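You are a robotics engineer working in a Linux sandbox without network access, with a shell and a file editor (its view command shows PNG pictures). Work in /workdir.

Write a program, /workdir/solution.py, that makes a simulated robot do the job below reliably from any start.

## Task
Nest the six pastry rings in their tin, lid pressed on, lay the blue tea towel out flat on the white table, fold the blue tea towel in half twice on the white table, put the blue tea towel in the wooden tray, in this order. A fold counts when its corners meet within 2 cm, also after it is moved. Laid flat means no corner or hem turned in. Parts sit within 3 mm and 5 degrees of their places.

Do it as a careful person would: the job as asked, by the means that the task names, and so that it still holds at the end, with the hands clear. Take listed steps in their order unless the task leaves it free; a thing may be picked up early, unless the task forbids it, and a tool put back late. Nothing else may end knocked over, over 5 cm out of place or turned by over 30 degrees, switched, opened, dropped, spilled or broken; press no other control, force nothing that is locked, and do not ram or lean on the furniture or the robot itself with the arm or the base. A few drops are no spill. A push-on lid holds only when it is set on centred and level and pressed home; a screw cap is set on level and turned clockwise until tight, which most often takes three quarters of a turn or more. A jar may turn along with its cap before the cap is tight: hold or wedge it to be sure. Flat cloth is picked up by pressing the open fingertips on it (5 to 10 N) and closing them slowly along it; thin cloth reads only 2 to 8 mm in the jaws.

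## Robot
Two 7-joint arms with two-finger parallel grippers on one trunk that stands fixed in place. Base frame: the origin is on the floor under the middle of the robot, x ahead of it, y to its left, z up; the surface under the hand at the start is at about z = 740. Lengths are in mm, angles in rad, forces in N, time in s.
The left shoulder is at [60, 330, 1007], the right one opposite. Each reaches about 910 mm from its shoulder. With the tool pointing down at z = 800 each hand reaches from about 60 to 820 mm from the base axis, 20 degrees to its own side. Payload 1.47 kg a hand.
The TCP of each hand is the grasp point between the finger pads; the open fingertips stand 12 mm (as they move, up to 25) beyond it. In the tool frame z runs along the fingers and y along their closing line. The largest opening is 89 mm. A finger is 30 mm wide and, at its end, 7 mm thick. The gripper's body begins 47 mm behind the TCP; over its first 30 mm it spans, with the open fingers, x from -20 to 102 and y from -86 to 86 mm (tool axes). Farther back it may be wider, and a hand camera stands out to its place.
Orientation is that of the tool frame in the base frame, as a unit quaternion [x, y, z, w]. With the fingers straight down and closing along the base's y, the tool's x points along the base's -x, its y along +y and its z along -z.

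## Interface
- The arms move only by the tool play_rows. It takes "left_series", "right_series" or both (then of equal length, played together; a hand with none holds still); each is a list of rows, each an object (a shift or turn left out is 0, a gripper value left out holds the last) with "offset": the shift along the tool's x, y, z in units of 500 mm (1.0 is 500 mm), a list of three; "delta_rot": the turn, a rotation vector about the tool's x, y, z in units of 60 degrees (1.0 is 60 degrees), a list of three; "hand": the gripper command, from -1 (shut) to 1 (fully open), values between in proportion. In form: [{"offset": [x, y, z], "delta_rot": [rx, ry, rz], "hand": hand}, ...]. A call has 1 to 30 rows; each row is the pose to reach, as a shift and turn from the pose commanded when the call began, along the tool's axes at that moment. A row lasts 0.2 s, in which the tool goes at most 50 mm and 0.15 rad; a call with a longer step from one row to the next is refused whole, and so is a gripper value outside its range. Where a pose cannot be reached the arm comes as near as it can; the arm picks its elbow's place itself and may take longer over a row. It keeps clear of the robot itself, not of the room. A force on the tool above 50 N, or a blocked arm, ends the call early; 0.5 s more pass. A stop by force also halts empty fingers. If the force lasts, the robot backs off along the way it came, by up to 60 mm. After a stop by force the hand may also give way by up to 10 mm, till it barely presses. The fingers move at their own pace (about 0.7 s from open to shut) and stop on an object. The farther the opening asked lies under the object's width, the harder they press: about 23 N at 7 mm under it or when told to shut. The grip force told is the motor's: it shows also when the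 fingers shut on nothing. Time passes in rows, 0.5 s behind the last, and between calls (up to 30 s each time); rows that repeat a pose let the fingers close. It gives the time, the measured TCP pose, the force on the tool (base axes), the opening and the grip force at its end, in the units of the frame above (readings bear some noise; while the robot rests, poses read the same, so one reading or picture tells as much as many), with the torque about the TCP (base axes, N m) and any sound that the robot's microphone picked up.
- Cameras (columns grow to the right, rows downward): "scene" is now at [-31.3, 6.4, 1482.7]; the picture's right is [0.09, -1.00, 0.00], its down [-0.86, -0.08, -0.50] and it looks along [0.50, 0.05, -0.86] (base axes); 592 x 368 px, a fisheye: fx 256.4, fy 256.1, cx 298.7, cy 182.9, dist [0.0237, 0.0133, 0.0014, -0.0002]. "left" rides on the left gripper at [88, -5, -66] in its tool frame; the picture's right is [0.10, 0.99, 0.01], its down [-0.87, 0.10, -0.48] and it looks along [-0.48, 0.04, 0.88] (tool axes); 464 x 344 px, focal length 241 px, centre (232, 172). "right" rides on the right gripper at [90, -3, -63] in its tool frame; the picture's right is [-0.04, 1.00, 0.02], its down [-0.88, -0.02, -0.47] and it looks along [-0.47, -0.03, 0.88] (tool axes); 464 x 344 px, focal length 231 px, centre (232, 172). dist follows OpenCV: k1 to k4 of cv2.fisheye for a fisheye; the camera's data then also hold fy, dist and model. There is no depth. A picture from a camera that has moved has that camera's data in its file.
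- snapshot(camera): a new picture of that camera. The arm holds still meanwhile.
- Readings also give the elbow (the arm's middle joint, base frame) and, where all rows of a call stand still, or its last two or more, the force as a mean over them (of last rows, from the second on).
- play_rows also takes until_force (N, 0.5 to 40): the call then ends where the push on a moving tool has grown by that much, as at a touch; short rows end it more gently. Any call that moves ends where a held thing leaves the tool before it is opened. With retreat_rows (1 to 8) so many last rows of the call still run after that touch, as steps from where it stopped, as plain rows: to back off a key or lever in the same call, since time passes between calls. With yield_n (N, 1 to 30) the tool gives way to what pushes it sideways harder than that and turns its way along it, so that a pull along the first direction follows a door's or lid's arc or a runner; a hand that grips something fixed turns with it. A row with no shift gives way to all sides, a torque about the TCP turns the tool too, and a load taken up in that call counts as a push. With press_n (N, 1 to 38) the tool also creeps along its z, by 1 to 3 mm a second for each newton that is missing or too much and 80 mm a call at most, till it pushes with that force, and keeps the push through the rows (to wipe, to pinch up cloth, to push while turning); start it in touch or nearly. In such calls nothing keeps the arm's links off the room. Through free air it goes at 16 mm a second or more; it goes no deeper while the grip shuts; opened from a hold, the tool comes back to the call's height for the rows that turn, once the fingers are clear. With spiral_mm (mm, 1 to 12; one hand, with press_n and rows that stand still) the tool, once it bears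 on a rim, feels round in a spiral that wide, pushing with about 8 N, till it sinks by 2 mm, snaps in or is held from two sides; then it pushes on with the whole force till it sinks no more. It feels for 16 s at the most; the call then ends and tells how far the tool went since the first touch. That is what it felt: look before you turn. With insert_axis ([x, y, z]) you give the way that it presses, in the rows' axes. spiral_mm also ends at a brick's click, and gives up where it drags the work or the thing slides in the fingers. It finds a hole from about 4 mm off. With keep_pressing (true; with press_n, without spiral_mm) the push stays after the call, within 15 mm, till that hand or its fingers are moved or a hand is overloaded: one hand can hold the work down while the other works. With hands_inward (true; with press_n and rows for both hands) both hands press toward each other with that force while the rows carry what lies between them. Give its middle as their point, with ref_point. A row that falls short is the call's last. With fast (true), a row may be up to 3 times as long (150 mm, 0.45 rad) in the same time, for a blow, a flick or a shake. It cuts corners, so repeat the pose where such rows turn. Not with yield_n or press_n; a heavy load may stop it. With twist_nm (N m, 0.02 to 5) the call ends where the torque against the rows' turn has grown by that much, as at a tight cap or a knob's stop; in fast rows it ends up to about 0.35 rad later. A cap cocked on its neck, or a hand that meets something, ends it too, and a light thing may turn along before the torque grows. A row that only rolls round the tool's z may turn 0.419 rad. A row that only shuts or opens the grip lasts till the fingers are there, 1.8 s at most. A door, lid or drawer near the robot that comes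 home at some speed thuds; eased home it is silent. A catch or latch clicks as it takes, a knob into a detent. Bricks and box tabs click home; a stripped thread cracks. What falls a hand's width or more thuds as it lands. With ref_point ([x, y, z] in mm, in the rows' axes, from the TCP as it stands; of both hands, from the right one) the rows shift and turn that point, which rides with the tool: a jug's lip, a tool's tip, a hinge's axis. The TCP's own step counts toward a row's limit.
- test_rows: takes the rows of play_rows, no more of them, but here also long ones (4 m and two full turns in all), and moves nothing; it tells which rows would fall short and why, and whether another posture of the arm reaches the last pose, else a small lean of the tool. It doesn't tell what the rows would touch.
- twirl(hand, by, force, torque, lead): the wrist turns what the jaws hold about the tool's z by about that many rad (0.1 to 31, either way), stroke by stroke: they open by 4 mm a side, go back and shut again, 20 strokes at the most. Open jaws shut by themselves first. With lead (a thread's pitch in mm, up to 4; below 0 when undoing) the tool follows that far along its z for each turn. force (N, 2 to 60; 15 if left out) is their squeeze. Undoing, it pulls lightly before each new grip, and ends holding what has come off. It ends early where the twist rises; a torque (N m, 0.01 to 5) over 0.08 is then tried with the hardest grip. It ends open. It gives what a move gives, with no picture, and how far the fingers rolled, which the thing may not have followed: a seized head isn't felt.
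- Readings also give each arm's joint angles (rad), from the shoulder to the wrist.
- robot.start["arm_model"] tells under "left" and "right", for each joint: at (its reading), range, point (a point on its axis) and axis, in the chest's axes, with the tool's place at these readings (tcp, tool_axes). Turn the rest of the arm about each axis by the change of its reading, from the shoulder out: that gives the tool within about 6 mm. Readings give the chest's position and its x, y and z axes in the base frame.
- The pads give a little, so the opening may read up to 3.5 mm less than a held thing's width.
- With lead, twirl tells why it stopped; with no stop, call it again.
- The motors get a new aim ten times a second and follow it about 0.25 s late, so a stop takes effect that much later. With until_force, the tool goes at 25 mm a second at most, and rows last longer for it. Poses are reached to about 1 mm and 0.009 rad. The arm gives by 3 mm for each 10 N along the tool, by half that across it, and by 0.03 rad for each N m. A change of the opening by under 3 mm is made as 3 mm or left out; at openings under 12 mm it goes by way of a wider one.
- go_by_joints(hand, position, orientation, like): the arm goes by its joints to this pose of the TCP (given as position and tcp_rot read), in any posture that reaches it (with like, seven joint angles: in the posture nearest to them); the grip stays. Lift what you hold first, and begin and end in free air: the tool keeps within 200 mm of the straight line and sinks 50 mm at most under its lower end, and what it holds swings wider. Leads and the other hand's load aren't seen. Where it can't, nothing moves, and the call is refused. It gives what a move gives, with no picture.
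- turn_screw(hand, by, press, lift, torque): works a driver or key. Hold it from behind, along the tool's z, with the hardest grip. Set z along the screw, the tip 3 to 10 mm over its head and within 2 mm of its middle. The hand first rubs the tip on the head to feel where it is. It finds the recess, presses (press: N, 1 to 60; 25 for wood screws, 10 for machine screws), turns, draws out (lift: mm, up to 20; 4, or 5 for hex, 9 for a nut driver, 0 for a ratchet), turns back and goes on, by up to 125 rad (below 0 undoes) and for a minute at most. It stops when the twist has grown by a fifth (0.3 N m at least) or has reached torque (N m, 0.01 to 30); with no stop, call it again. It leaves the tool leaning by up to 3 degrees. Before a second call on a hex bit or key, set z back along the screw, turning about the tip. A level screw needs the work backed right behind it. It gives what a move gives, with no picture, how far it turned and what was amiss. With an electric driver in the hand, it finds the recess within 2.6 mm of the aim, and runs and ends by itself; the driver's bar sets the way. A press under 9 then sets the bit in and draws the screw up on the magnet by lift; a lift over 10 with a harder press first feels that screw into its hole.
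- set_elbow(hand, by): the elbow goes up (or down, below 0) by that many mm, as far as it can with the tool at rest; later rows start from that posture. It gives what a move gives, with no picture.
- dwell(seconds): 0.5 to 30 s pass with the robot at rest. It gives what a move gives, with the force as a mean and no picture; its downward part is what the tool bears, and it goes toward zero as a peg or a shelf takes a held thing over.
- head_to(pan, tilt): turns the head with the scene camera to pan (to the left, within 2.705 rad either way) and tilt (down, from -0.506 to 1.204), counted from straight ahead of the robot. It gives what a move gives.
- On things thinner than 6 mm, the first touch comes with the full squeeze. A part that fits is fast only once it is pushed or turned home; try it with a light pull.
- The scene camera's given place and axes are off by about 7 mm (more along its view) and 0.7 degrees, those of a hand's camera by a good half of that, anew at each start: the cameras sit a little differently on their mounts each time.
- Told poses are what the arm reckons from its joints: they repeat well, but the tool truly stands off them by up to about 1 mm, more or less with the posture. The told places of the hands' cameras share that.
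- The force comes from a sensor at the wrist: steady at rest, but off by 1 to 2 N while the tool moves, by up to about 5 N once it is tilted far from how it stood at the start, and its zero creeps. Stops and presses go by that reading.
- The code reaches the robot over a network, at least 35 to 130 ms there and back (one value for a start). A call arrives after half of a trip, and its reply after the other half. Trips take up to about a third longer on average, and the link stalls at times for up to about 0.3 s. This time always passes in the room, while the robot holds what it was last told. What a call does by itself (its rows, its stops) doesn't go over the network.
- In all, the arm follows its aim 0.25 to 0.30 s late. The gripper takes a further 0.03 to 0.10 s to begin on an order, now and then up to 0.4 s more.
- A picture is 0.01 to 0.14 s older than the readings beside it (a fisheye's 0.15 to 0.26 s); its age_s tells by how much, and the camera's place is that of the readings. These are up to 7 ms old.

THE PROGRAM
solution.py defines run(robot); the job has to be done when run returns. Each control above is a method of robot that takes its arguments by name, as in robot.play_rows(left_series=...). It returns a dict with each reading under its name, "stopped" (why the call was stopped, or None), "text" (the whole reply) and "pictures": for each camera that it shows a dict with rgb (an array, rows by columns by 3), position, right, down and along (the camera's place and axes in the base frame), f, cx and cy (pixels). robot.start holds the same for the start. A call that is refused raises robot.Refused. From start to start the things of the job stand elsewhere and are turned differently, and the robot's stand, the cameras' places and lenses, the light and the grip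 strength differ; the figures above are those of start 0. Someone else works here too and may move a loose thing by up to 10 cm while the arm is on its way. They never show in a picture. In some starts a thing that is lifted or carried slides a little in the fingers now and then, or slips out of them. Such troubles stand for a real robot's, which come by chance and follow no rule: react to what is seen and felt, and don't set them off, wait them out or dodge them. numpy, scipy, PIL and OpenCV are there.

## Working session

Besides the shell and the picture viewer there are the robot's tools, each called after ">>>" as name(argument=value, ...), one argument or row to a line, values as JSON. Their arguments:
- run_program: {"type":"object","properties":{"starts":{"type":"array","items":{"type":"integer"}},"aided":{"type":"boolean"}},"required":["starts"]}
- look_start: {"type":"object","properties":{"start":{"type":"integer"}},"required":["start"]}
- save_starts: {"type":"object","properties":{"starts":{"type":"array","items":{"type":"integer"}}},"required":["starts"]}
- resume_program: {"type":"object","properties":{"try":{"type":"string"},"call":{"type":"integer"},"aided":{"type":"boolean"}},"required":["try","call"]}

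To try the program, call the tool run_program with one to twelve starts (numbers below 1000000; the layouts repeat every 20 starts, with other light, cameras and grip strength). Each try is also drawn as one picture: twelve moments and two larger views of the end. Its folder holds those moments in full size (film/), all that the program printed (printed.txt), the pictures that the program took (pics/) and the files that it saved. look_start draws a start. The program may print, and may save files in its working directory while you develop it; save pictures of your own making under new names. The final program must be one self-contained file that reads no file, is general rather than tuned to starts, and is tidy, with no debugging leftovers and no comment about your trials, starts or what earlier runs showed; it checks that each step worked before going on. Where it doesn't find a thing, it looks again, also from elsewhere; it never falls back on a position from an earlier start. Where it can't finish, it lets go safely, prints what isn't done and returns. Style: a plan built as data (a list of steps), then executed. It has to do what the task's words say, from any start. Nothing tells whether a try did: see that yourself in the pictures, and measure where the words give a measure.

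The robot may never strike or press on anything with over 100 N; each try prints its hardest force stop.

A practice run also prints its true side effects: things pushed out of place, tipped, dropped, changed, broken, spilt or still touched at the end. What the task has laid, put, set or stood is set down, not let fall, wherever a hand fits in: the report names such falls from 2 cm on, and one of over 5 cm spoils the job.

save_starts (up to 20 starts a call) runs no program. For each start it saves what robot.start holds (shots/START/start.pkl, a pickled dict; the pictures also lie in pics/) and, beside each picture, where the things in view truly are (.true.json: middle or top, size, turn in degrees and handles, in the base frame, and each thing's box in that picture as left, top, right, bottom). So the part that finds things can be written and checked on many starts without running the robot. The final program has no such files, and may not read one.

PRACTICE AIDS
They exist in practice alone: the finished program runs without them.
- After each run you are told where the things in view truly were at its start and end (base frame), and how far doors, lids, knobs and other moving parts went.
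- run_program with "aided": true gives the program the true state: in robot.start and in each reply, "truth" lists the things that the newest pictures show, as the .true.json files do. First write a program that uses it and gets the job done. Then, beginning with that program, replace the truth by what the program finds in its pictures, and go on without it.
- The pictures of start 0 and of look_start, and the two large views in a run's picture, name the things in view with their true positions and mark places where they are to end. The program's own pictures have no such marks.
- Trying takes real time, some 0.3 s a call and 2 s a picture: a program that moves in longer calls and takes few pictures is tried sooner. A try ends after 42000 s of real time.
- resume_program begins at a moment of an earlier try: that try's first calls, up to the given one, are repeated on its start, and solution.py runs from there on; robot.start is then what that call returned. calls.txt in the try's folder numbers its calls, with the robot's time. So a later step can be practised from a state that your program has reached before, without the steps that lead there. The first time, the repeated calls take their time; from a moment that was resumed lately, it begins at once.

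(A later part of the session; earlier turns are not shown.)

```bash
cd /workdir && cat src/72_towel.py
```

```text
class TowelWork:
    """Spreads the towel in the lane between the tin and the tray, folds it and puts it away."""

    def __init__(self, bench):
        self.bench, self.rig, self.hands = bench, bench.rig, Hands(bench)
        self.tried = []  # the tips at which the towel, as it lies, did not come up
        self.just_spread = False
        self.tray_home = None  # where the tray belongs, while it is elsewhere

    @cached_property
    def lane(self):
        """The frame of the free lane: from the front edge, along its middle."""
        table, (left, right) = self.bench.table, self.bench.lane_sides()
        return Frame(table.place((0, max((left + right) / 2, left - TOWEL_WIDTH / 2 - 55))), table.yaw)

    def abreast(self, depth, height, span, turns=(1, 1), lean=0.0, swing=0.0, tilts=(0.0, 0.0), across=0.0):
        """Both hands side by side over the lane.

        turns: each wrist's outward turn, in right angles. lean: the fingers point ahead by this much.
        swing: the pair is turned about its middle. tilts: each hand's fingers point inward by this much.
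        """
        line = Frame(self.lane.place((depth, across)), self.lane.yaw + swing)
        return {hand: self.hands.spot(hand, line.place((0, SIDE[hand] * span / 2)), height,
                                      line.yaw + SIDE[hand] * turned * np.pi / 2, (lean, -SIDE[hand] * inward) @ line.axes)
                for hand, turned, inward in zip(HANDS, turns, tilts)}

    # Looking

    def border(self, views, centre=None, half=380.0, cell=1.5, height=3.0):
        grid = Grid.around(self.lane.place((250, 0)) if centre is None else centre, half, cell)
        return outline(towel_mask(views, grid, self.bench.z + height, self.bench.table), grid)

    def look_down(self, hand, xy, height, yaw):
        """A picture of a place from a hand that stands this high."""
        self.hands.carry({hand: self.hands.spot(hand, xy + (45 - 0.3 * height) * heading(yaw), height, yaw)},
                         step=45, hold=1, opening=OPEN)
        return self.rig.look(hand)

    def look_closely(self, hand, tip, turned=1.0, inset=0.0, floor=0.0):
        """The outline around a tip, from a hand that stands over it or this far within, and the picture."""
        view = self.look_down(hand, tip.place + inset * tip.inward, 125, self.hands.across(hand, tip, turned))
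        return self.border([view], tip.place, 130, 1.0, floor + 3), view

    def examine(self, hand, tip):
        """Look at a tip from without and from within; gives it anew and how high it stands. A steep one looks blunt."""
        looks = []
        for inset in (-30, 100):
            border, view = self.look_closely(hand, tip, inset=inset)
            slant = (view.position[:2] - tip.place) @ tip.inward / (view.position[2] - self.bench.z)
            looks.append((slant, *tip_profile(border, tip)))
        slant, shift, _ = np.subtract(*looks)
        return farthest_tip(border, -tip.inward, 25), 3 + shift / slant + looks[0][2] / 2

    def survey(self, depth, height, across=0.0):
        """Pictures from both hands over the lane."""
        self.hands.carry(self.abreast(depth, height, 250, tilts=(0.35, 0.35), across=across), step=45, hold=1, opening=OPEN)
        self.rig.relax(HANDS)
        return [self.rig.look(hand) for hand in HANDS]

    def sheet(self, folds, slack=14.0):
        """The towel's outline in the lane, which has to be that of so many folds, and the pictures that show it."""
        depth, height, length, width = SHAPES[folds]
        views = self.survey(depth, height)
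        across = self.lane.local(self.border(views))[:, 1].mean()
        if abs(across) > 50:
            views = self.survey(depth, height, across)
        sheet = fit_sheet(self.border(views), self.lane.yaw)
        for near, far in ((0, 1), (3, 2)):
            side = sheet.corners[near] - sheet.corners[far]
            if folds and self.lane.local(sheet.corners[near])[0] < 5 and np.linalg.norm(side) > length - OVERHANG - 24:
                sheet.corners[near] = sheet.corners[far] + (length - 2) * unit(side)
        if not sheet.measures(length, width, slack) or self.bench.off_tray(sheet.corners).min() < 0:
            raise Stuck("the towel does not lie " + ("squarely folded" if folds else "flat"))
        return sheet, views

    # Finding a short edge

    def take_tip(self, hand, tip, turned):
        """Look at a tip from close by and pinch it; if it stays down, reach lower with the outer finger."""
        for rise in (0.0, 3.5):
            border, _ = self.look_closely(hand, tip, turned)
            outward = border @ -tip.inward - 3 * np.maximum(np.linalg.norm(border - tip.place, axis=1) - 30, 0)
            close = tip_at(border, int(outward.argmax()))
            if distance(close.place, tip.place) > 55 or self.hands.room(close.place) < ELBOW_ROOM - 7:
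                raise Stuck("the towel's tip was no longer in its place")
            with suppress(Stuck):
                return self.hands.scoop({hand: close}, turned, 46, rise)
            self.hands.release([hand], 52)
        raise Stuck("the towel's tip did not come up")

    def take_any_tip(self, middle):
        """Pinch a tip, if possible an open corner of one layer, or else the towel's middle; gives the hand."""
        bench = self.bench
        bench.park("left")
        views = [self.look_down("right", middle + (0, 10), 360, -np.pi / 2)]
        border = self.border(views, middle)

        def strain(tip, hand):
            return max(distance(tip.place, SHOULDER[hand]) - FULL_REACH, 0) - 0.02 * SIDE[hand] * self.lane.local(tip.place)[1]

        def merit(choice):
            tip = choice[0]
            misses = sum(distance(tip.place, place) < 40 for place in self.tried)
            return (1000 * corner_likeness(views, tip, bench.z + 3) - 0.4 * self.lane.local(tip.place)[0]
                    - strain(*choice) - 400 * misses)

        choices = [(tip, min(HANDS, key=partial(strain, tip))) for tip in find_tips(border) if self.hands.room(tip.place) > ELBOW_ROOM]
        if not choices:
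            self.hands.gather({"right": (border.mean(axis=0), -np.pi / 2)}, 60, floor=TRAY_FLOOR + 5)
            return "right"
        for spare in range(min(len(choices), 3))[::-1]:
            tip, hand = max(choices, key=merit)
            self.tried.append(tip.place)
            bench.park(OTHER[hand])
            self.take_tip(hand, tip, 0)
            if self.rig.opening(hand) < ONE_PLEAT or not spare:
                return hand
            self.rig.shift([hand], z=-12)
            self.hands.release([hand], 52)
            self.rig.shift([hand], z=70)

    def take_lowest_corner(self, hand):
        """Draw the lowest corner of the hanging towel out over the table and pinch it; gives how far it hung."""
        hands, lane, holder, side = self.hands, self.lane, OTHER[hand], SIDE[hand]

        def held(across, height):
            return hands.spot(holder, lane.place((140, side * across)), height, lane.yaw - 0.4 * side)

        aside, yaw = lane.place((140, side * 310)), lane.yaw + side * 1.5 * np.pi
        hands.carry({holder: [hands.spot(holder, hands.tips(holder), 130), held(60, 600)],
                     hand: [hands.spot(hand, lane.place((200, side * 350)), 240),
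                            hands.spot(hand, aside, 240, yaw, 0.55 * heading(yaw))]})
        self.tried.clear()
        hands.release([hand], OPEN)
        plane = Grid((-160, 200), (160, 550), 2.0)
        squares = blue_squares(hanging_dye(self.rig.look(hand), hands.tips(holder), lane.axes[0], plane), plane)
        length = plane.xy[squares, 1].max(initial=280) + 12
        hands.carry({holder: [held(140, length + 40), held(0, length - 40), held(-230, length - 215)]}, step=25)
        view = self.look_down(hand, lane.place((140, side * 90)), 250, yaw)
        tip = farthest_tip(self.border([view], lane.place((140, side * 60)), 250), side * lane.axes[1])
        if side * lane.local(tip.place)[1] < -30 or self.hands.room(tip.place) < ELBOW_ROOM:
            raise Stuck("the towel's lowest corner did not come to lie in the open")
        self.take_tip(hand, tip, 2)
        return length

    def open_tips(self, view):
        """The tips that lie free in front of the hands."""
        with suppress(Stuck):
            return [tip for tip in find_tips(self.border([view]))
                    if self.lane.local(tip.place)[0] < 260 and self.hands.room(tip.place) > ELBOW_ROOM]
        return []

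    def lay_loose_corners(self, length):
        """Spread the hands and trail the towel's loose corners onto the table behind them.

        The hand next to the uppermost corner keeps its hold and is given; the other one lets go.
        """
        hands, lane = self.hands, self.lane

        def ridge(depth, height, span):
            return {hand: hands.spot(hand, lane.place((depth, SIDE[hand] * span / 2 - 15)), height) for hand in HANDS}

        hands.carry(ridge(90, 350, hands.span()))
        span = hands.stretch(min(length - 15, 480))
        hands.carry(together(ridge(20, 350, span), ridge(100, 270, span), ridge(350, 125, span)), step=25)
        tips = [lane.local(tip.place) for tip in self.open_tips(self.rig.look("scene"))]
        keeper = HANDS[int(min(tips, key=tuple)[1] < -15)] if tips else min(HANDS, key=self.rig.opening)
        self.lay_down(OTHER[keeper])
        return keeper

    def lay_down(self, hand):
        """Lay one hand's part of the towel down at the back, and raise the hand."""
        hands, place = self.hands, self.lane.place((330, 145 * SIDE[hand] - 15))
        if self.rig.opening(hand) > EMPTY:
            hands.carry({hand: hands.spot(hand, place, 40)})
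        hands.release([hand], 50)
        hands.carry({hand: hands.spot(hand, place, 180)}, step=45)

    def take_next_corner(self, hand):
        """Pinch the loose corner that shares a short edge with the other hand's; False if it does not show."""
        lane, held = self.lane, self.hands.tips(OTHER[hand])
        view = self.look_down(hand, lane.place((160, -40 * SIDE[hand])), 250, lane.yaw + SIDE[hand] * np.pi)

        def misfit(tip):
            return abs(distance(at(tip.place, self.bench.z), held) - TOWEL_WIDTH + 70) + 50 * abs(tip.angle - np.pi / 2)

        tips = [tip for tip in self.open_tips(view) if misfit(tip) < 75]
        if tips:
            self.take_tip(hand, min(tips, key=misfit), 1)
        else:
            self.bench.park(hand)
        return bool(tips)

    def take_short_edge(self, middle):
        """Pass the towel from hand to hand till they have the corners of a short edge; gives the hand that had its first."""
        keeper = self.take_any_tip(middle)
        for _ in range(7):
            length = self.take_lowest_corner(OTHER[keeper])
            if length > TOWEL_LENGTH - 20:
                keeper = self.lay_loose_corners(length)
                if not self.take_next_corner(OTHER[keeper]):
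                    continue
                if self.rig.opening(keeper) < ONE_PLEAT:
                    return keeper
            keeper = OTHER[keeper]
            self.rig.go(keeper, self.hands.spot(keeper, self.lane.place((160, 70 * SIDE[keeper])), 110), step=30)
            self.lay_down(OTHER[keeper])
        raise Stuck("no short edge of the towel was found")

    def hanging_width(self):
        top, plane = at(self.lane.place((HANG_DEPTH, 0)), self.bench.z + HANG), Grid((-220, 90), (220, 240), 3.0)
        dye = ndimage.uniform_filter(hanging_dye(self.rig.look("scene"), top, self.lane.axes[1], plane), 5)
        mask = largest_patch(ndimage.grey_closing(dye, 7) > max(0.15, 0.3 * np.percentile(dye, 99)))
        return mask.sum(axis=0).mean() * plane.cell

    def untwist(self, keeper):
        """Turn the hand whose corner was not seen till the towel hangs wide; gives the hands' span and turns."""
        swivel = [turns[::SIDE[keeper]] for turns in ((0.7, 1.2), (0.9, 1.6), (2.2, 1.6), (3, 1.2))]
        self.hands.carry(self.abreast(HANG_DEPTH, 220, 250, (0.5, 1)[::SIDE[keeper]]))
        widths = [0.0]
        for slack, stages in ((235, swivel[:1]), (205, swivel), (205, swivel[::-1])):
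            self.hands.carry(together(*[self.abreast(HANG_DEPTH, HANG, slack, turns) for turns in stages]))
            span = self.hands.stretch(265)
            widths.append(self.hanging_width())
            if widths[-1] > TOWEL_WIDTH - 32 or widths[-1] > widths[-2] > 0:
                break
        return span, stages[-1]

    # Laying out, folding and putting away

    def end_corners(self, end):
        """The corners of the towel's far (1) or near (-1) end, which is slid clear of the things beside it."""
        for needed in (ELBOW_ROOM, ELBOW_ROOM, ELBOW_ROOM - 5):
            border = self.border(self.survey(170 + 50 * end, 200))
            tips = {hand: corner_toward(border, (end, SIDE[hand]) @ self.lane.axes) for hand in HANDS}
            left, right = (tips[hand].place for hand in HANDS)
            if not -70 < distance(left, right) - TOWEL_WIDTH < 14 or not any(tip.square for tip in tips.values()):
                break
            if min(self.hands.room(left), self.hands.room(right)) > needed:
                return tips
            start = Frame((left + right) / 2, bearing(left - right) - np.pi / 2)
            if min(self.hands.room(start.place((-40 * end, side * SLIDE_SPAN / 2))) for side in (1, -1)) < 20:
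                break
            aside = np.clip(-self.lane.local(start.origin)[1], -40, 40)
            self.hands.slide(start, Frame(start.place((30, aside)), self.lane.yaw), -40 * end)
        raise Stuck("the corners of the towel's end do not lie open")

    def hang(self):
        """Raise the towel by both hands and draw them apart; gives their span and turns, which keep the cameras apart."""
        span = min(self.hands.span() - 3, 265)
        turns = [np.interp(span, (190, 240, 260), (1.5, 1.3, 1))] * 2
        self.hands.carry(self.abreast(HANG_DEPTH, HANG, span, turns))
        return self.hands.stretch(300), turns

    def trail(self, span, turns, short=0.0):
        """Trail the lower end of the towel, which hangs this much short, flat over the table; the rest is left in front."""
        stations = ((490, 475 - short), (240, 360 - short), (short - 30, 200), (130 - short, 120), (130 - short, 30))
        self.hands.carry(together(*[self.abreast(depth, height, span, turns) for depth, height in stations]))
        self.hands.release(HANDS, 50)
        self.hands.carry(self.abreast(130 - short, 140, span, turns), step=45)

    def trail_by_end(self, end):
        """Take the towel up by pleats behind the corners of an end, which spares their tips a crease, and trail it."""
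        left, right = (tip.place for tip in self.end_corners(end).values())
        edge, span = Frame((left + right) / 2, bearing(left - right) - np.pi / 2), max(distance(left, right) - 32, 265)
        self.hands.gather({hand: (edge.place((-55 * end, SIDE[hand] * span / 2)), edge.yaw + SIDE[hand] * np.pi / 2)
                           for hand in HANDS}, 46)
        self.trail(*self.hang(), short=40)

    def open_out(self):
        """Lay the towel's far end open. If it was spread just now, turn it over, which brings up a corner that lies under."""
        if self.just_spread:
            self.just_spread = False
            self.trail_by_end(-1)
            self.trail_by_end(1)
        else:
            self.bench.park(*HANDS)
            border = self.border([self.rig.look("scene")], half=600, cell=3.0)
            self.trail(*self.untwist(self.take_short_edge(border.mean(axis=0))))

    def lay_flat(self):
        """Take the towel up by its far corners, and draw it flat over the table's front edge."""
        hands, tips = self.hands, self.end_corners(1)
        with suppress(Stuck):
            hands.scoop(tips, 1, 38)
        missed = [hand for hand in HANDS if not EMPTY < self.rig.opening(hand) < 18]
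        if missed:
            hands.release(missed, 52)
        for hand in missed:
            self.take_tip(hand, tips[hand], 1)
        span, turns = self.hang()
        way = [self.abreast(depth, height, span, turns) for depth, height in ((-45, HANG), (-45, 420), (60, 370), (240, 180))]
        hands.carry(together(*way, self.abreast(410, 50, span, (1.3, 1.3)), self.abreast(480, 16, span, (1.5, 1.5), 0.4)))
        hands.release(HANDS, 30)
        self.rig.shift(HANDS, z=35, opening=60)

    def draw_back(self):
        """Draw the flat towel back by its near end, which unrolls the tips that were pinched."""
        start = self.sheet(0, 30)[0].frame
        self.hands.slide(start, Frame(start.place((-24, 0)), start.yaw), 38 - TOWEL_LENGTH / 2)

    def square_up(self):
        """Press the corners flat by pairs, and draw out the shorter diagonal till the towel lies square."""
        for round_ in range(3):
            sheet, _ = self.sheet(0, 16 if round_ else 30)
            press = partial(self.hands.press, stroke=max(48, 30 + 2 * sheet.blunt.max()))
            skew = distance(*sheet.corners[::2]) - distance(*sheet.corners[1::2]) - FOLD_SKEW
            short, long = ({"left": sheet.tip(index + 2), "right": sheet.tip(index)} for index in (int(skew > 0), int(skew <= 0)))
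            if not round_:
                press(long)
            elif abs(skew) < 5:
                return
            press(short, pull=min(2 + 0.45 * abs(skew), 10))

    def uncurl(self):
        """Bend down those tips of the flat towel that pinching has left standing up."""
        sheet, _ = self.sheet(0, 16)
        for index, hand in enumerate(("right", "right", "left", "left")):
            tip = sheet.tip(index)
            for travel in (18, 30):
                tip, height = self.examine(hand, tip)
                if height < 8:
                    break
                self.hands.arch(hand, tip, 7, 32, travel)

    def spread(self):
        self.open_out()
        self.lay_flat()
        self.draw_back()
        self.just_spread = True
        self.square_up()
        self.uncurl()

    def check_flat(self):
        if self.sheet(0)[0].blunt[1:3].max() > 16:
            raise Stuck("a corner of the towel is turned in")

    def fold(self):
        """Lift the towel by the middles of its long edges and draw both halves over the front edge together."""
        hands, lane, self.just_spread = self.hands, self.lane, False
        sheet, views = self.sheet(0)
        left, right = edge_middles(views, sheet.corners, self.bench.z + 3)
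        crease = Frame((left + right) / 2, (2 * sheet.frame.yaw + bearing(left - right) - np.pi / 2) / 3)
        span, drop = distance(left, right) - 32, TOWEL_LENGTH / 2
        hands.gather({hand: (crease.place((ahead, SIDE[hand] * span / 2)), crease.yaw + SIDE[hand] * np.pi / 2)
                      for hand, ahead in zip(HANDS, (-1.5, 2))}, 46)
        held, end = partial(self.abreast, span=span - 3), drop - 14
        hands.carry({hand: shifted(self.rig.aim[hand], -2 * SIDE[hand] * crease.axes[1], drop - 20) for hand in HANDS})
        hands.carry(together(held(lane.local(crease.origin)[0], drop + 25), held(-45, drop + 25), held(-45, drop - 50),
                             held(40, drop - 75), held(115, 120), held(end - 55, 55, lean=-0.2),
                             held(end - 28, 25, lean=-0.5), held(end, 12, lean=-0.5)), step=25)
        hands.release(HANDS, 26)
        hands.carry(together(held(end + 22, 52, lean=-0.5), held(end, 130)))

    def slide_to_edge(self, folds, across=-10):
        """Slide the folded towel till its loose ends overhang the table; gives its corners."""
        lane, length = self.lane, SHAPES[folds][2]
        for _ in range(4):
            sheet, _ = self.sheet(folds, 20)
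            if np.abs(lane.local(sheet.corners[[0, 3]])[:, 0] + OVERHANG).max() < 9:
                return sheet.corners
            goal = Frame(lane.place((length / 2 - OVERHANG - 3, across)), lane.yaw)
            if folds == 1:
                self.hands.slide(sheet.frame, goal, -35)
            else:
                self.bench.park("left")
                self.hands.slide(sheet.frame, goal, -15, ["right"])
        raise Stuck("the towel did not slide to the table's edge")

    def lying_end(self):
        """The frame of the end that lies on the table below the hands: its origin is the right corner."""
        lane = self.lane
        border = self.border([self.rig.look(hand) for hand in HANDS], lane.place((100, 0)), 220, 1.0)
        depth, across = lane.local(border).T
        middle = np.abs(across) < 70
        end = middle & (depth < depth[middle].min(initial=200) + 50)
        if end.sum() < 50:
            raise Stuck("the towel's end did not come to lie on the table")
        slope, offset = np.polyfit(across[end], depth[end], 1)
        edge = Frame(lane.place((offset, 0)), lane.yaw - slope)
        ahead, aside = edge.local(border).T
        side = (np.abs(ahead - 35) < 20) & (aside < 0)
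        if not side.any():
            raise Stuck("the towel's end does not lie open")
        return Frame(edge.place((0, np.median(aside[side]))), edge.yaw)

    def settle(self, tip, floor, turned=1.0):
        """Bend the four tips of the folded towel down on each other."""
        border, _ = self.look_closely("right", tip, turned, floor=floor)
        self.hands.arch("right", Tip(farthest_tip(border, -tip.inward).place, tip.inward, tip.angle), 12, 48, 30, floor, turned)

    def fold_again(self):
        """Lift the folded towel by one side, trail the other side onto the table and lay the first back on it."""
        hands, lane = self.hands, self.lane
        corners = self.slide_to_edge(1)
        crease, loose = corners[2:]
        edge, width = Frame(loose, bearing(crease - loose)), distance(crease, loose)
        swings = np.linspace(-np.pi / 2, 0, 6)
        hands.carry(together(*[self.abreast(130, 150, 290, (2.5, 1), swing=swing) for swing in swings[[2, 0]]]), step=45)
        hands.carry({"left": hands.spot("left", crease, 100), "right": hands.spot("right", loose, 100)})
        beside = hands.clasp("right", loose, 1)
        hands.carry({"right": hands.spot("right", beside - 48 * lane.axes[1], 20, lean=-0.35 * lane.axes[1])})
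        hands.scoop({"left": Tip(crease, unit((-1, -1) @ edge.axes), np.pi / 2)}, 1.5, 40, 1.5)
        grips = {"left": np.array([27, width - 31]), "right": np.array([36, edge.local(beside)[0] - 3])}
        held = partial(self.abreast, span=grips["left"][1] - grips["right"][1] - 3, turns=(3, 1), tilts=(0.25, 0))
        hands.carry(together(held(130, 200, swing=swings[0]), *[held(130, 335, swing=swing) for swing in swings]), step=25)
        hands.carry(together(held(-45, 335), held(-45, 250), held(40, 225), held(325, 125)), step=25)
        end = Frame(lane.place((100, -(grips["left"][1] + grips["right"][1]) / 2)), lane.yaw)

        def over(ahead, height, lean, turns=(2.5, 1)):
            return {hand: hands.spot(hand, end.place(grips[hand] + (ahead + 3, 2.5)), height, end.yaw + SIDE[hand] * turned * np.pi / 2,
                                     slant @ end.axes) for hand, turned, slant in zip(HANDS, turns, ((lean / 4, -0.25), (lean, 0)))}

        for _ in range(2):
            hands.carry(over(100, 110, 0, (3, 1)), step=15, hold=1)
            end = self.lying_end()
        hands.carry(together(over(60, 85, 0.3), over(20, 50, 0.5)), step=15)
        self.rig.move(over(0, 20, 0.5), step=5, hold=1, until_force=10)
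        hands.release(HANDS, 30)
        hands.carry(over(-25, 50, 0.5), opening=70)
        hands.carry(over(20, 130, 0))
        tip = Tip(end.origin, unit((1, 1) @ end.axes), np.pi / 2)
        hands.press({"right": tip}, floor=5)
        self.settle(tip, 5)

    def slide_tray(self, *route):
        """Take the tray by the wall that faces the lane and slide it through these frames."""
        bench, hands, rig = self.bench, self.hands, self.rig

        def at_wall(tray, height=16):
            return hands.spot("right", tray.place((-30, (TRAY_SIZE[1] - TRAY_WALL) / 2 - 3)), height, tray.yaw - np.pi)

        bench.travel({"right": at_wall(bench.tray, 40)}, opening=46)
        if not rig.go("right", at_wall(bench.tray), step=5, until_force=5):
            raise Stuck("the fingers did not get over the tray's wall")
        rig.grip(["right"], 0)
        if rig.opening("right") > EMPTY:
            rig.go("right", *map(at_wall, route), step=20, hold=1)
        rig.grip(["right"], 30)
        rig.shift(["right"], z=60)
        bench.look_at_tray(route[-1])
        if distance(bench.tray.origin, route[-1].origin) > 25:
            raise Stuck("the tray did not slide along")
        bench.tray = route[-1]

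    def tray_route(self):
        """The tray's way from beside the lane, behind the towel, till it lies across the lane."""
        stations = [*np.linspace((350, -320, 0), (350, -130, np.pi / 2), 7), (295, -10, np.pi / 2)]
        return [Frame(self.lane.place((depth, across)), self.lane.yaw + turned) for depth, across, turned in stations]

    def put_away(self):
        """Draw the tray up, take the folded towel by both of its open corners and trail it in."""
        bench, hands, lane = self.bench, self.hands, self.lane
        aside = max(range(0, 131, 10), key=lambda by: min(bench.table.place((0, by - TOWEL_LENGTH / 4))[0], EDGE_ROOM))
        corners = self.slide_to_edge(2, lane.local(bench.table.origin)[1] + aside)
        bench.find_tray()
        self.tray_home = self.tray_home or bench.tray
        self.slide_tray(*self.tray_route())

        start = lane.local(corners[[0, 3]].mean(axis=0))
        goal = lane.local(bench.tray.place((0, TOWEL_WIDTH / 4 - 9)))

        def held(edge, ahead, height, span, tilt=0.5):
            return self.abreast(edge[0] + 5 + ahead, height, span, (2, 2), tilts=(tilt, tilt), across=edge[1])

        for height in (200, 100):
            hands.carry(held(start, 0.3 * height, height, 220, CLASP_TILT), step=45)
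        for hand, corner in (("right", corners[0]), ("left", corners[3])):
            hands.clasp(hand, corner, SIDE[hand])
            self.rig.shift([hand], -14 * SIDE[hand] * lane.axes[1], 4)
        span, rise = hands.span(), ((20, 45), (72, 100), (150, 150), (175, 170), (175, 220))
        hands.carry(together(*[held(start, *stage, span) for stage in rise]), step=20)
        hands.carry(together(*[held(goal, *stage, span) for stage in rise[::-1]]), step=20)
        hands.carry(held(goal, 0, 22, span + 4), step=10, hold=1)
        hands.release(HANDS, 30)
        hands.carry(held(goal, 0, 56, 200), opening=70)
        hands.carry(held(goal, 20, 110, 260))
        tips = {hand: Tip(lane.place(goal + (0, SIDE[hand] * TOWEL_LENGTH / 4)), unit((1, -SIDE[hand]) @ lane.axes), np.pi / 2)
                for hand in HANDS}
        hands.press(tips, floor=TRAY_FLOOR + 5, turned=2.5)
        self.settle(tips["right"], TRAY_FLOOR + 5, 2.5)

    def check_put_away(self):
        bench = self.bench
        view = bench.find_tray()
        sheet = fit_sheet(self.border([view], bench.tray.origin, 260, height=TRAY_FLOOR + 5), bench.tray.yaw)
        if not sheet.measures(TOWEL_LENGTH / 2, TOWEL_WIDTH / 2, 24) or bench.off_tray(sheet.corners).max() > 10:
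            raise Stuck("the towel does not lie folded in the tray")

    def return_tray(self):
        if self.tray_home:
            self.bench.find_tray()
            route = [self.tray_home, *self.tray_route()]
            reached = np.argmin([distance(frame.origin, self.bench.tray.origin) for frame in route[1:]])
            self.slide_tray(*route[reached::-1])
            self.tray_home = None

    def check_tray_home(self):
        if self.tray_home:
            raise Stuck("the tray is not back in its place")
        self.check_put_away()

    def let_go(self):
        """Bring what the hands still hold of the towel down in the lane, put the tray back and clear the hands."""
        hands, rig = self.hands, self.rig

        def bring(depth, height):
            way = self.lane.place((depth, 0)) - np.mean([hands.tips(hand)[:2] for hand in hands.holding], axis=0)
            rig.move({hand: hands.spot(hand, hands.tips(hand)[:2] + way, height) for hand in hands.holding}, step=30)

        with suppress(Stuck):
            self.bench.park(*set(HANDS) - hands.holding)
        if any(hands.tips(hand)[2] > self.bench.z + 60 for hand in hands.holding):
            bring(150, 430)
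            for hand in [hand for hand in hands.holding if rig.opening(hand) < EMPTY]:
                hands.release([hand], OPEN)
                self.bench.park(hand)
            if hands.holding:
                bring(380, 65 if len(hands.holding) == 2 else 35)
        if hands.holding:
            hands.release(list(hands.holding), 50)
        self.return_tray()
        self.bench.park(*HANDS)
```

```bash
cd /workdir && cat dev/g139.py && python dev/g139.py; cat dev/y_base.py dev/lim.py dev/y6.py; cat dev/mk.sh
```

```text
import numpy as np
from scipy.spatial.distance import pdist,squareform
D={224:(-84,[[500,-272,739],[510,-259,743],[506,-261,740],[499,-278,740]]),
225:(-91,[[471,-417,747],[481,-406,742],[480,-405,744],[477,-408,747]]),
226:(-83,[[449,-397,748],[449,-394,737],[452,-392,738],[449,-397,746]]),
227:(-82,[[439,-268,745],[444,-271,744],[443,-274,743],[439,-269,751]]),
228:(-87,[[329,-366,750],[323,-362,754],[325,-373,753],[328,-368,748]]),
229:(-97,[[383,-343,746],[388,-344,745],[387,-347,743],[386,-356,760]]),
230:(-100,[[314,-487,761],[324,-483,755],[326,-481,756],[314,-482,760]]),
231:(-77,[[449,-334,761],[455,-324,753],[456,-320,758],[450,-326,763]]),
232:(-100,[[500,-404,758],[496,-405,760],[493,-410,763],[496,-408,758]]),
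233:(-82,[[340,-317,748],[354,-314,750],[351,-311,748],[338,-325,750]]),
234:(-88,[[463,-391,745],[456,-400,748],[459,-392,748],[464,-392,746]]),
235:(-71,[[441,-318,758],[449,-299,756],[447,-301,756],[441,-309,758]])}
for k,(a,c) in D.items():
    c=np.array(c,float); t=np.radians(a+90); R=np.array([[np.cos(t),np.sin(t)],[-np.sin(t),np.cos(t)]]); M=squareform(pdist(c))
    l=(c[:,:2]-c[:,:2].mean(0))@R.T
    print(k,'3D %.1f 2D %.1f | long-edge pairs %.0f %.0f short-edge pairs %.0f %.0f |'%(M.max(),pdist(c[:,:2]).max(),M[0,3],M[1,2],M[0,1],M[2,3]),np.c_[l,c[:,2]-c[:,2].min()].round().astype(int).tolist())
224 3D 22.2 2D 22.0 | long-edge pairs 6 5 short-edge pairs 17 18 | [[-4, -4, 0], [7, 8, 4], [3, 6, 1], [-6, -10, 1]]
225 3D 15.7 2D 15.0 | long-edge pairs 11 2 short-edge pairs 16 5 | [[-6, -8, 5], [4, 3, 0], [3, 4, 2], [0, 1, 5]]
226 3D 11.6 2D 5.8 | long-edge pairs 2 4 short-edge pairs 11 10 | [[-1, -2, 11], [-1, 1, 0], [3, 3, 1], [-1, -2, 9]]
227 3D 10.2 2D 7.2 | long-edge pairs 6 3 short-edge pairs 6 10 | [[-2, 3, 2], [3, -1, 1], [1, -4, 0], [-2, 2, 8]]
228 3D 11.2 2D 11.2 | long-edge pairs 3 11 short-edge pairs 8 8 | [[3, 1, 2], [-3, 5, 6], [-2, -6, 5], [2, -1, 0]]
229 3D 19.3 2D 13.3 | long-edge pairs 19 4 short-edge pairs 5 19 | [[-4, 4, 3], [2, 4, 2], [1, 1, 0], [1, -8, 17]]
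230 3D 14.3 2D 13.4 | long-edge pairs 5 3 short-edge pairs 12 13 | [[-5, -5, 6], [4, 1, 0], [6, 3, 1], [-6, 0, 5]]
231 3D 15.9 2D 15.7 | long-edge pairs 8 6 short-edge pairs 14 10 | [[-5, -7, 8], [3, 1, 0], [5, 5, 5], [-2, 1, 10]]
232 3D 10.5 2D 9.2 | long-edge pairs 6 7 short-edge pairs 5 6 | [[3, 3, 0], [-1, 2, 2], [-3, -4, 5], [0, -1, 0]]
233 3D 19.4 2D 19.4 | long-edge pairs 8 5 short-edge pairs 14 19 | [[-6, 1, 0], [9, 2, 2], [6, 5, 0], [-9, -7, 2]]
234 3D 11.8 2D 11.4 | long-edge pairs 2 9 short-edge pairs 12 5 | [[3, 3, 0], [-5, -6, 3], [-1, 2, 3], [4, 2, 1]]
235 3D 20.7 2D 20.6 | long-edge pairs 9 3 short-edge pairs 21 10 | [[-7, -9, 2], [7, 6, 0], [4, 5, 0], [-4, -1, 2]]
import inspect as _insp, traceback
def _fmt(x):
    if isinstance(x,Part): return 'Part(%s r%.0f %.2f)'%(r1(x.centre),x.radius,x.score)
    if isinstance(x,Tip): return 'Tip(%s to%.0f a%.2f)'%(r1(x.place),np.degrees(bearing(x.inward)),x.angle)
    if isinstance(x,Sheet): return 'Sheet(%s blunt%s sides%s flaw%.1f)'%(x.corners.astype(int).tolist(),x.blunt.round().astype(int).tolist(),np.linalg.norm(x.corners-np.roll(x.corners,-1,0),axis=1).astype(int).tolist(),x.flaw)
    if isinstance(x,Frame): return 'Frame(%s %.1f)'%(r1(x.origin),np.degrees(x.yaw))
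    if isinstance(x,np.ndarray): return str(r1(x)) if x.size<13 else 'array%s'%(x.shape,)
    if isinstance(x,(float,np.floating)): return '%.2f'%x
    if isinstance(x,(tuple,list)): return '('+', '.join(map(_fmt,x[:12]))+')'
    if isinstance(x,dict): return '{'+', '.join(k+':'+_fmt(v) for k,v in x.items())+'}'
    if isinstance(x,(View,Grid)) or hasattr(x,'rig'): return '.'
    return str(x)[:300]
def traced(f,name,after=None):
    def w(*a,**k):
        old=STATE['tag']; STATE['tag']=name
        try: r=f(*a,**k)
        finally: STATE['tag']=old
        log('<',name,_fmt(a),'->',_fmt(r),after(*a) if after else ''); return r
    return w
def trace(cls,*names,after=None):
    for n in names:
        if cls is None: globals()[n]=traced(globals()[n],n,after)
        else: setattr(cls,n,traced(getattr(cls,n),n,after))
def tintruth(*a):
    if 'ring tin' not in TRUTH: return ''
    c=np.array(TRUTH['ring tin']['centre'])
    return 'TRUE tin %s '%c[:2]+' '.join('%s%s/%s'%(k[:7],(np.array(t['centre'])-c).astype(int),t.get('tilt')) for k,t in TRUTH.items() if ('pastry' in k or 'lid' in k) and distance(t['centre'][:2],c[:2])<45)
trace(Bench,'touch_table','find_tray','note','calibrate',after=lambda b,*a:_fmt((b.z,b.table,b.tray,b.parts)))
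trace(None,'find_toppled'); trace(TinWork,'inspect','pick','stand_up','land','set_down','centre_ring','lower_into_tin')
trace(TinWork,'measure_nested','fetch','fish_out',after=lambda t,*a:_fmt((t.tin,t.hollow))+tintruth())
trace(None,'trace_nested')
def _tw(*a):
    t=TRUTH.get('blue tea towel'); return 'TOWEL %s open %s'%(np.array(t['own_corners']).astype(int).tolist(),t['lies_open']) if t else ''
trace(TowelWork,*[n for n in vars(TowelWork) if n.startswith(('take_','open_','lay_','fold','put_','check','hang','square','sheet','slide','lying','untw','draw_','end_','exam','uncurl','settle','trail'))],after=_tw)
trace(None,'fit_sheet',after=_tw)
trace(Hands,'stretch','gather','scoop','clasp','arch','press','slide',after=lambda h,*a:_fmt([h.rig.opening(k) for k in HANDS]))
def save_state(b):
    log('STATE',STATE['calls'],repr(dict(z=float(b.z),table=(b.table.origin.tolist(),float(b.table.yaw)),tray=(b.tray.origin.tolist(),float(b.tray.yaw)),tin=b.tin.centre.tolist(),mount={h:m.tolist() for h,m in b.rig.mount.items()},white={h:m.tolist() for h,m in b.rig.white.items()})))
def load_state(b,s):
    b.z=s['z']; b.table=Frame(np.array(s['table'][0]),s['table'][1]); b.tray=Frame(np.array(s['tray'][0]),s['tray'][1]); b.tin=Part(np.array(s['tin']),TIN_RADIUS,1); b.rig.mount={h:np.array(m) for h,m in s['mount'].items()}; b.rig.white={h:np.array(m) for h,m in s['white'].items()}
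LIMIT_MIN=80
# full plan with logging and a wall-clock limit
T0=time.time(); LIMIT=LIMIT_MIN*60
_succ=succeeds; _mk=make_plan; B=[]
class TimeUp(Exception): pass
def make_plan(b): B.append(b); return _mk(b)
def succeeds(step,action):
    b=B[0]
    if action is step.work:
        if time.time()-T0>LIMIT and 'flat' in step.name: raise TimeUp
        if 'flat' in step.name and len(B)==1: B.append(0); save_state(b)
        log('STEP',step.name,'call',STATE['calls'],'min %.0f'%((time.time()-T0)/60))
    try:
        if action: action()
    except Stuck as e:
        log('STUCK',e); print(step.name+':',str(e)[-70:]); return False
    return True
def _after(name,cams):
    f=getattr(TowelWork,name)
    def w(self,*a):
        r=f(self,*a)
        for c in cams: snap(self.rig,c,'after_'+name)
        towel(name); return r
    setattr(TowelWork,name,w)
_after('lay_flat',HANDS)
_run=run
def run(robot):
    try: _run(robot)
    except TimeUp: print('time up')
#!/bin/bash
# usage: mk.sh experiment.py  -> solution.py = src + helpers + experiment
cd /workdir; cat src/*.py dev/x_base.py "$@" > solution.py; python3 -m py_compile solution.py
```

```bash
cd /workdir && cat src/70_hands.py src/90_plan.py src/40_rig.py
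```

```text
# ---------------------------------------------------------------- handling the towel

HANG_DEPTH = 180.0
HANG = 485.0  # fingertips this far over the table hold the towel clear of it by a short edge
ELBOW_ROOM = 27.0  # what the fingers need around a corner
OVERHANG = 24.0  # how far the folded towel's loose ends are slid over the table's edge
SLIDE_SPAN = 270.0
CLASP_TILT = 0.75
EDGE_ROOM = 211.0  # a hand fits between the trunk and a table's edge that is this far ahead
FOLD_SKEW = 6.0  # of the flat towel's diagonals: it gives the outer layer its longer way round the second fold
ONE_PLEAT = 3.1  # shut jaws that read more than this hold several layers
EMPTY = 0.7  # shut jaws that read less than this hold no cloth
# By the number of folds: the depth and height from which the towel is looked at, its length along the lane and its width.
SHAPES = ((270, 260, TOWEL_LENGTH, TOWEL_WIDTH), (190, 170, TOWEL_LENGTH / 2, TOWEL_WIDTH),
          (160, 150, TOWEL_WIDTH / 2, TOWEL_LENGTH / 2))


def together(*stations):
    """Each hand's waypoints, from stations that give a pose for each hand."""
    return {hand: [station[hand] for station in stations] for hand in stations[0]}


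class Hands:
    """Pinches, carries and lets go of cloth."""

    def __init__(self, bench):
        self.bench, self.rig = bench, bench.rig
        self.holding = set()

    def spot(self, hand, xy, height, yaw=None, lean=(0.0, 0.0)):
        yaw = within_wrist(hand, xy, self.rig.aim[hand][3] if yaw is None else yaw)
        bend = 1 if self.rig.now[f"{hand}_joint angles"][5] > -0.15 else -1
        return reaching(hand, xy, self.bench.z + height, yaw, lean, bend)

    def tips(self, hand):
        return self.rig.position(hand) + fingertip(0) * self.rig.axes(hand)[:, 2]

    def across(self, hand, tip, turned=1.0):
        """The yaw at which the jaws close along a tip's middle line, nearest to so many right angles of outward turn."""
        yaws = yaw_choices(hand, tip.place, bearing(tip.inward) + np.pi / 2)
        return min(yaws, key=lambda yaw: abs(yaw - SIDE[hand] * turned * np.pi / 2))

    def span(self):
        return distance(self.tips("left"), self.tips("right"))

    def room(self, xy):
        """How far a place lies from the tin, the tray and the drop in front of the table."""
        bench = self.bench
        return min(distance(xy, bench.tin.centre) - LID_RADIUS, bench.off_tray(xy), bench.table.local(xy)[0] + 15)

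    def resting(self, hand, xy, yaw, opening, lean=(0.0, 0.0)):
        """The pose in which the lowest corner of the open fingertips is just over the table."""
        tool = self.spot(hand, xy, 0, yaw, lean)
        dip = np.abs(tool_axes(tool)[2, :2]) @ [FINGER_WIDTH / 2, opening / 2]
        return tips_at(xy, self.bench.z + 3.5 + dip, yaw, tool[4:], opening)

    def pinch(self, shapes, opening):
        """Press the open fingertips on the cloth and close them; shapes give each hand's pose by opening."""
        rig = self.rig
        openings = np.r_[[opening] * 4, np.linspace(opening, 0, int(opening / 5.5) + 1)[1:], 0, 0]
        paths = {hand: [shape(width) for width in openings] for hand, shape in shapes.items()}
        self.carry({hand: [shifted(path[0], z=70), path[0]] for hand, path in paths.items()}, step=25, opening=opening)
        if not rig.move(paths, opening=openings, press_n=7):
            rig.grip(shapes, 0)
        if any(rig.opening(hand) > 18 for hand in shapes):
            rig.grip(shapes, opening)
            raise Stuck("the fingers closed on something other than the towel")
        self.holding |= set(shapes)
        self.carry({hand: shifted(path[-1], z=22) for hand, path in paths.items()})

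    def scoop(self, tips, turned, inset, rise=0.0):
        """Pinch at tips: the inner finger pins the cloth this far in, and the outer one sweeps the tip up to it."""
        opening = inset + np.clip(min(self.room(tip.place) for tip in tips.values()) - ELBOW_ROOM + 8, 6, 14)

        def shape(hand, width):
            tip, tilt = tips[hand], min(np.arcsin(min(rise / (width + FINGER_THICKNESS), 1.0)), 0.36)
            middle = tip.place + (inset - np.cos(tilt) * width / 2) * tip.inward
            tool = self.resting(hand, middle, self.across(hand, tip, turned), opening, tilt * tip.inward)
            return shifted(tool, z=np.sin(tilt) * (width - opening) / 2)

        self.pinch({hand: partial(shape, hand) for hand in tips}, opening)

    def gather(self, grips, opening, floor=0.0):
        """Pinch up a pleat between both fingers; grips give each hand's place and yaw."""
        tools = {hand: shifted(self.resting(hand, *grip, opening), z=floor) for hand, grip in grips.items()}
        self.pinch({hand: lambda _, tool=tool: tool for hand, tool in tools.items()}, opening)

    def clasp(self, hand, corner, side):
        """Take all layers by their faces at the overhanging left (1) or right (-1) corner; gives where the finger went in."""
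        table = self.bench.table
        inward, yaw = -side * table.axes[1], table.yaw + SIDE[hand] * np.pi
        lowest = partial(tips_at, corner + 18 * inward, self.bench.z - 7, yaw, opening=OPEN)
        tilt = max(np.linspace(CLASP_TILT, 0.55, 9), key=lambda slant: min(arm_slack(hand, lowest(slant * inward)), 3))
        places = {gap: table.place((-FINGER_WIDTH / 2 - gap, table.local(corner)[1])) for gap in range(3, 14, 2)}
        leans = [self.spot(hand, places[3] + ahead * inward, 38, yaw, tilt * inward)[4:] for ahead in (20, 65)]
        back = min(0, *np.dot(leans, table.axes[0])) * table.axes[0]

        def jaws(ahead, height, width=OPEN):
            middle = place + (ahead + np.cos(tilt) * width / 2) * inward - min(height, 0) * back
            return tips_at(middle, self.bench.z + height + np.sin(tilt) * width / 2, yaw, tilt * inward + back, width)

        for gap, place in places.items():
            low = gap - 40 + 25 * np.linalg.norm(back)
            self.carry({hand: [jaws(-15, 30), jaws(-15, 8)]}, step=20, opening=OPEN)
            past = self.rig.go(hand, jaws(-15, low), step=5, until_force=5)
            if past or not self.rig.now["stopped"]:
                break
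        if not past:
            raise Stuck("the finger did not get past the table's edge")
        self.carry({hand: [jaws(18, low), jaws(24, -12), jaws(29, -2), jaws(36, 6)]}, step=7)
        widths = np.linspace(OPEN, 0, 9)[1:]
        self.holding.add(hand)
        self.carry({hand: [jaws(36, 6, width) for width in widths]}, opening=widths)
        return place

    def carry(self, goals, step=30.0, **options):
        if not self.rig.move(goals, step=step, **options):
            raise Stuck(self.rig.now["stopped"] or "an arm did not get to its place")
        if any(self.rig.opening(hand) < EMPTY for hand in self.holding):
            raise Stuck("the towel is not in the grip")
        self.rig.raise_elbows(goals)

    def stretch(self, limit):
        """Draw the hands this far apart, or till the cloth between them is just taut; gives their distance."""
        rig = self.rig
        apart = unit((self.tips("left") - self.tips("right"))[:2])
        slack = (rig.force("right") - rig.force("left"))[:2] @ apart
        for _ in range(6):
            way = max(limit - self.span(), 2.0) / 2 * apart
            if rig.move({hand: shifted(rig.aim[hand], SIDE[hand] * way) for hand in HANDS}, step=3, until_force=1.3):
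                break
            if (rig.force("right") - rig.force("left"))[:2] @ apart - slack > 1.0:
                self.carry({hand: shifted(rig.aim[hand], -3.5 * SIDE[hand] * apart) for hand in HANDS})
                break
        return self.span()

    def arch(self, hand, tip, pin, length, travel, floor=0.0, turned=1.0):
        """Pin a tip with the outer finger and arch a length of the cloth behind it, which bends out an upward crease.

        Where the hand has to lean to get there, it leans so that both fingers touch.
        """
        yaw = self.across(hand, tip, turned)
        needed = self.spot(hand, tip.place, 0, yaw)[4:]
        slant = needed @ needed / (needed @ heading(yaw) + 1e-9)
        middle = tip.place + (pin + length / 2) * tip.inward + np.clip(100 * slant, -12, 12) * heading(yaw)

        def pads(inset, height):
            return shifted(self.resting(hand, middle + inset * tip.inward, yaw, length, slant * heading(yaw)), z=floor + height)

        openings = length - travel * np.clip(np.arange(-3, 7) / 4, 0, 1)
        self.carry({hand: [pads(30, 55), pads(30, 8), pads(0, 5), pads(0, 0)]}, step=20, opening=length)
        self.rig.go(hand, *[pads(0, 0)] * len(openings), opening=openings, press_n=7)
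        self.rig.grip([hand], length + 2)
        self.carry({hand: pads(0, 45)})

    def press(self, tips, floor=0.0, pull=0.0, turned=1.0, stroke=48.0):
        """Stroke outward over tips with the shut fingers, press on them and draw them outward by `pull`."""

        def pads(inset, height=0.0):
            return {hand: shifted(self.resting(hand, tip.place + inset * tip.inward, self.across(hand, tip, turned), 0),
                                  z=floor + height) for hand, tip in tips.items()}

        self.carry(together(pads(stroke, 55), pads(stroke, 20)), step=25, opening=0)
        self.carry(together(pads(stroke, 6), pads(stroke, 6), pads(16, 6), pads(16, 3), pads(16, 0.5)), step=10)
        self.rig.move(together(*[pads(16)] * 7, *[pads(16 - pull)] * 3, pads(16 - pull / 2)), step=3, press_n=6)
        self.carry(pads(16 - pull / 2, 60))

    def slide(self, start, goal, ahead, hands=HANDS):
        """Press lightly on the towel, this far ahead of a frame's origin, and slide it to another frame."""
        across, turned, opening = (SLIDE_SPAN / 2, 1, 40) if len(hands) == 2 else (0, 2, 80)

        def pressing(frame, height=2.0):
            return {hand: shifted(self.resting(hand, frame.place((ahead, across * SIDE[hand])),
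                                               frame.yaw + SIDE[hand] * turned * np.pi / 2, opening), z=height)
                    for hand in hands}

        self.carry(together(pressing(start, 60), pressing(start, 5)), opening=opening)
        self.rig.move(together(*[pressing(start)] * 6, pressing(goal), pressing(goal)), step=10, press_n=4.5)
        self.rig.shift(hands, z=60)

    def release(self, hands, opening):
        self.rig.grip(hands, opening)
        self.holding -= set(hands)


# ---------------------------------------------------------------- the plan


@dataclass
class Step:
    """A step of the job. Its functions raise Stuck where they fail.

    check: looks whether the step's result holds; the steps without one test theirs as they go.
    """
    name: str
    work: Callable
    let_go: Callable
    tries: int
    check: Optional[Callable] = None


def make_plan(bench):
    tin, towel, park = TinWork(bench), TowelWork(bench), partial(bench.park, *HANDS)
    return [
        Step("look over the table", bench.explore, park, 3),
        *[Step(f"nest the {name} ring", partial(tin.nest, radius), tin.let_go, 7)
          for name, radius in zip(RING_NAMES, RING_RADII)],
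        Step("press the lid on", tin.close, tin.let_go, 7),
        Step("lay the towel out flat", towel.spread, towel.let_go, 10, towel.check_flat),
        Step("fold the towel in half", towel.fold, towel.let_go, 5, partial(towel.sheet, 1)),
        Step("fold the towel in half again", towel.fold_again, towel.let_go, 5, partial(towel.sheet, 2)),
        Step("put the towel in the tray", towel.put_away, towel.let_go, 4, towel.check_put_away),
        Step("slide the tray back to its place", towel.return_tray, park, 4, towel.check_tray_home),
        Step("clear the hands", park, park, 2),
    ]


def succeeds(step, action):
    try:
        if action:
            action()
    except Stuck as trouble:
        print(f"{step.name}: {trouble}")
        return False
    return True


def run(robot):
    """Work through the plan; after a failure, go on behind the last step whose result holds."""
    plan, done = make_plan(Bench(robot)), 0
    while done < len(plan):
        step = plan[done]
        done += 1
        if succeeds(step, step.work) and succeeds(step, step.check):
            continue
        succeeds(step, step.let_go)
        step.tries -= 1
        if not step.check:
            done -= 1
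        while done and not succeeds(plan[done - 1], plan[done - 1].check):
            done -= 1
        if step.tries <= 0 and step in plan[done:]:
            print("Not done:", "; ".join(step.name for step in plan[done:-1]))
            return
    print("Done.")
# ---------------------------------------------------------------- the robot


class Rig:
    """The robot, moved by tool poses in the base frame."""

    def __init__(self, robot):
        self.robot = robot
        self.now = robot.start
        self.mount = {}
        self.white = {}
        self.aim = {}
        for hand in HANDS:
            outward = bearing(self.position(hand)[:2] - SHOULDER[hand])
            wrist = self.now[f"{hand}_joint angles"][-1] + np.pi
            self.aim[hand] = self.measured(hand, outward + SIDE[hand] * wrist)

    def position(self, hand):
        return np.array(self.now[f"{hand}_position"], float)

    def axes(self, hand):
        return Rotation.from_quat(self.now[f"{hand}_tcp_rot"]).as_matrix()

    def opening(self, hand):
        return float(self.now[f"{hand}_gripper_width"])

    def force(self, hand):
        return np.array(self.now[f"{hand}_contact_force"], float)

    def measured(self, hand, near_yaw=None):
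        near_yaw = self.aim[hand][3] if near_yaw is None else near_yaw
        axes = self.axes(hand)
        lean = unit(axes[:2, 2]) * np.arccos(np.clip(-axes[2, 2], -1, 1))
        yaw = bearing(turn([-lean[1], lean[0], 0]) @ -axes[:, 0])
        position = self.position(hand)
        return pose(position, position[2], near_yaw + wrap(yaw - near_yaw), lean)

    def call(self, control, **arguments):
        try:
            reply = getattr(self.robot, control)(**arguments)
        except self.robot.Refused as refusal:
            raise Stuck(f"the robot refused: {refusal}") from refusal
        if "left_position" in reply:
            self.now = reply
        return reply

    def look(self, camera):
        picture = self.call("snapshot", camera=camera)["pictures"][camera]
        view = View(picture, self.mount.get(camera))
        view.white = self.white.get(camera)
        if camera in self.mount:
            view.hide_gripper(self.position(camera), self.axes(camera), self.opening(camera), 1.5)
        return view

    def rows(self, hand, path, opening):
        """Rows for these poses; the opening is one for all of them, or a run that ends with the last."""
        origin, axes = self.aim[hand][:3], tool_axes(self.aim[hand])
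        rows = [{"offset": ((tool[:3] - origin) @ axes / 500).tolist(),
                 "delta_rot": (turn_vector(axes.T @ tool_axes(tool)) * 3 / np.pi).tolist()}
                for tool in path]
        if opening is not None:
            for row, width in zip(rows, np.pad(np.atleast_1d(opening), (len(rows), 0), "edge")[-len(rows):]):
                row["hand"] = float(np.clip(2 * width / OPEN - 1, -1, 1))
        return rows

    def paths(self, goals, step, hold=0):
        """Rows' poses through each hand's waypoints, at most `step` apart and in time with each other."""
        corners = np.array([np.vstack([self.aim[hand], goals[hand]]) for hand in goals])
        legs = []
        for start, end in zip(np.moveaxis(corners, 1, 0), np.moveaxis(corners, 1, 0)[1:]):
            way = np.linalg.norm((end - start).reshape(-1, 2, 3), axis=-1) / [step, 0.12]
            legs.extend(np.linspace(start, end, max(int(np.ceil(way.max() - 1e-6)), 1) + 1)[1:])
        return dict(zip(goals, np.moveaxis(np.array(legs + legs[-1:] * hold), 1, 0)))

    def move(self, goals, step=45.0, hold=0, opening=None, **options):
        """Take the hands through their waypoints; True unless they were stopped or fell well short."""
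        paths, relaxed = self.paths(goals, step, hold), False
        for _ in range(12):
            series = {f"{hand}_series": self.rows(hand, path, opening)[:30] for hand, path in paths.items()}
            reply = self.call("play_rows", **series, **options)
            early = reply["stopped"] or "out of reach" in reply["text"]
            misses = np.max([self.off(hand, path[:30]) for hand, path in paths.items()], axis=0)
            last = misses.argmin() if early else len(misses) - 1
            for hand, path in paths.items():
                self.aim[hand] = path[last].copy()
                self.follow(hand, 0.0 if early else 2.5)
            short = early and misses[last] > 12
            if reply["stopped"] or (short and relaxed):
                break
            if short:
                self.relax(HANDS, 0.0)
                relaxed = True
            rest = {hand: path[last if short else last + 1:] for hand, path in paths.items()}
            if not any(map(len, rest.values())):
                return True
            paths = self.paths(rest, step)
        return False

    def off(self, hand, tools):
        """How far the hand is from each of these poses; a turn counts as the way of a point 100 mm out."""
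        gaps = tools - self.measured(hand)
        return np.linalg.norm(np.hstack([gaps[:, :3], 100 * wrap(gaps[:, 3:])]), axis=1)

    def follow(self, hand, slack):
        """Rows count from the commanded pose: where the tool is not there, count from the tool."""
        measured = self.measured(hand)
        for part, limit in ((slice(0, 3), slack), (slice(3, 6), 0.02)):
            if distance(measured[part], self.aim[hand][part]) > limit:
                self.aim[hand][part] = measured[part]

    def relax(self, hands, drift=60.0):
        """Unwind arms that are free to swing, and raise elbows that have drifted aside."""
        for hand in hands:
            joints, tool = self.now[f"{hand}_joint angles"], self.measured(hand)
            free = self.opening(hand) > OPEN / 2 and tool[2] > ROUGH_TABLE_Z + 100
            if free and (abs(joints[2]) > 0.45 or abs(joints[4]) > 1.0):
                outward = SIDE[hand] * bearing(wrist_from(hand, tool))
                easy = [-outward, -0.4, 0.0, joints[3], 0.0, 1.3, float(SIDE[hand] * tool[3] - outward - np.pi)]
                with suppress(Stuck):
                    self.call("go_by_joints", hand=hand, position=self.now[f"{hand}_position"],
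                              orientation=self.now[f"{hand}_tcp_rot"], like=easy)
                    self.follow(hand, 0.0)
        self.raise_elbows(hands, drift)

    def raise_elbows(self, hands, drift=60.0):
        """Elbows that have sunk to a side get in the way of the trunk and of the other arm."""
        for hand in hands:
            aside = heading(bearing(wrist_from(hand, self.aim[hand])) + np.pi / 2)
            if abs((self.now[f"{hand}_elbow"][:2] - SHOULDER[hand]) @ aside) > drift:
                with suppress(Stuck):
                    self.call("set_elbow", hand=hand, by=200)

    def go(self, hand, *waypoints, **options):
        return self.move({hand: waypoints}, **options)

    def shift(self, hands, xy=(0.0, 0.0), z=0.0, **options):
        return self.move({hand: shifted(self.aim[hand], xy, z) for hand in hands}, **options)

    def grip(self, hands, opening):
        self.shift(hands, opening=opening)
```

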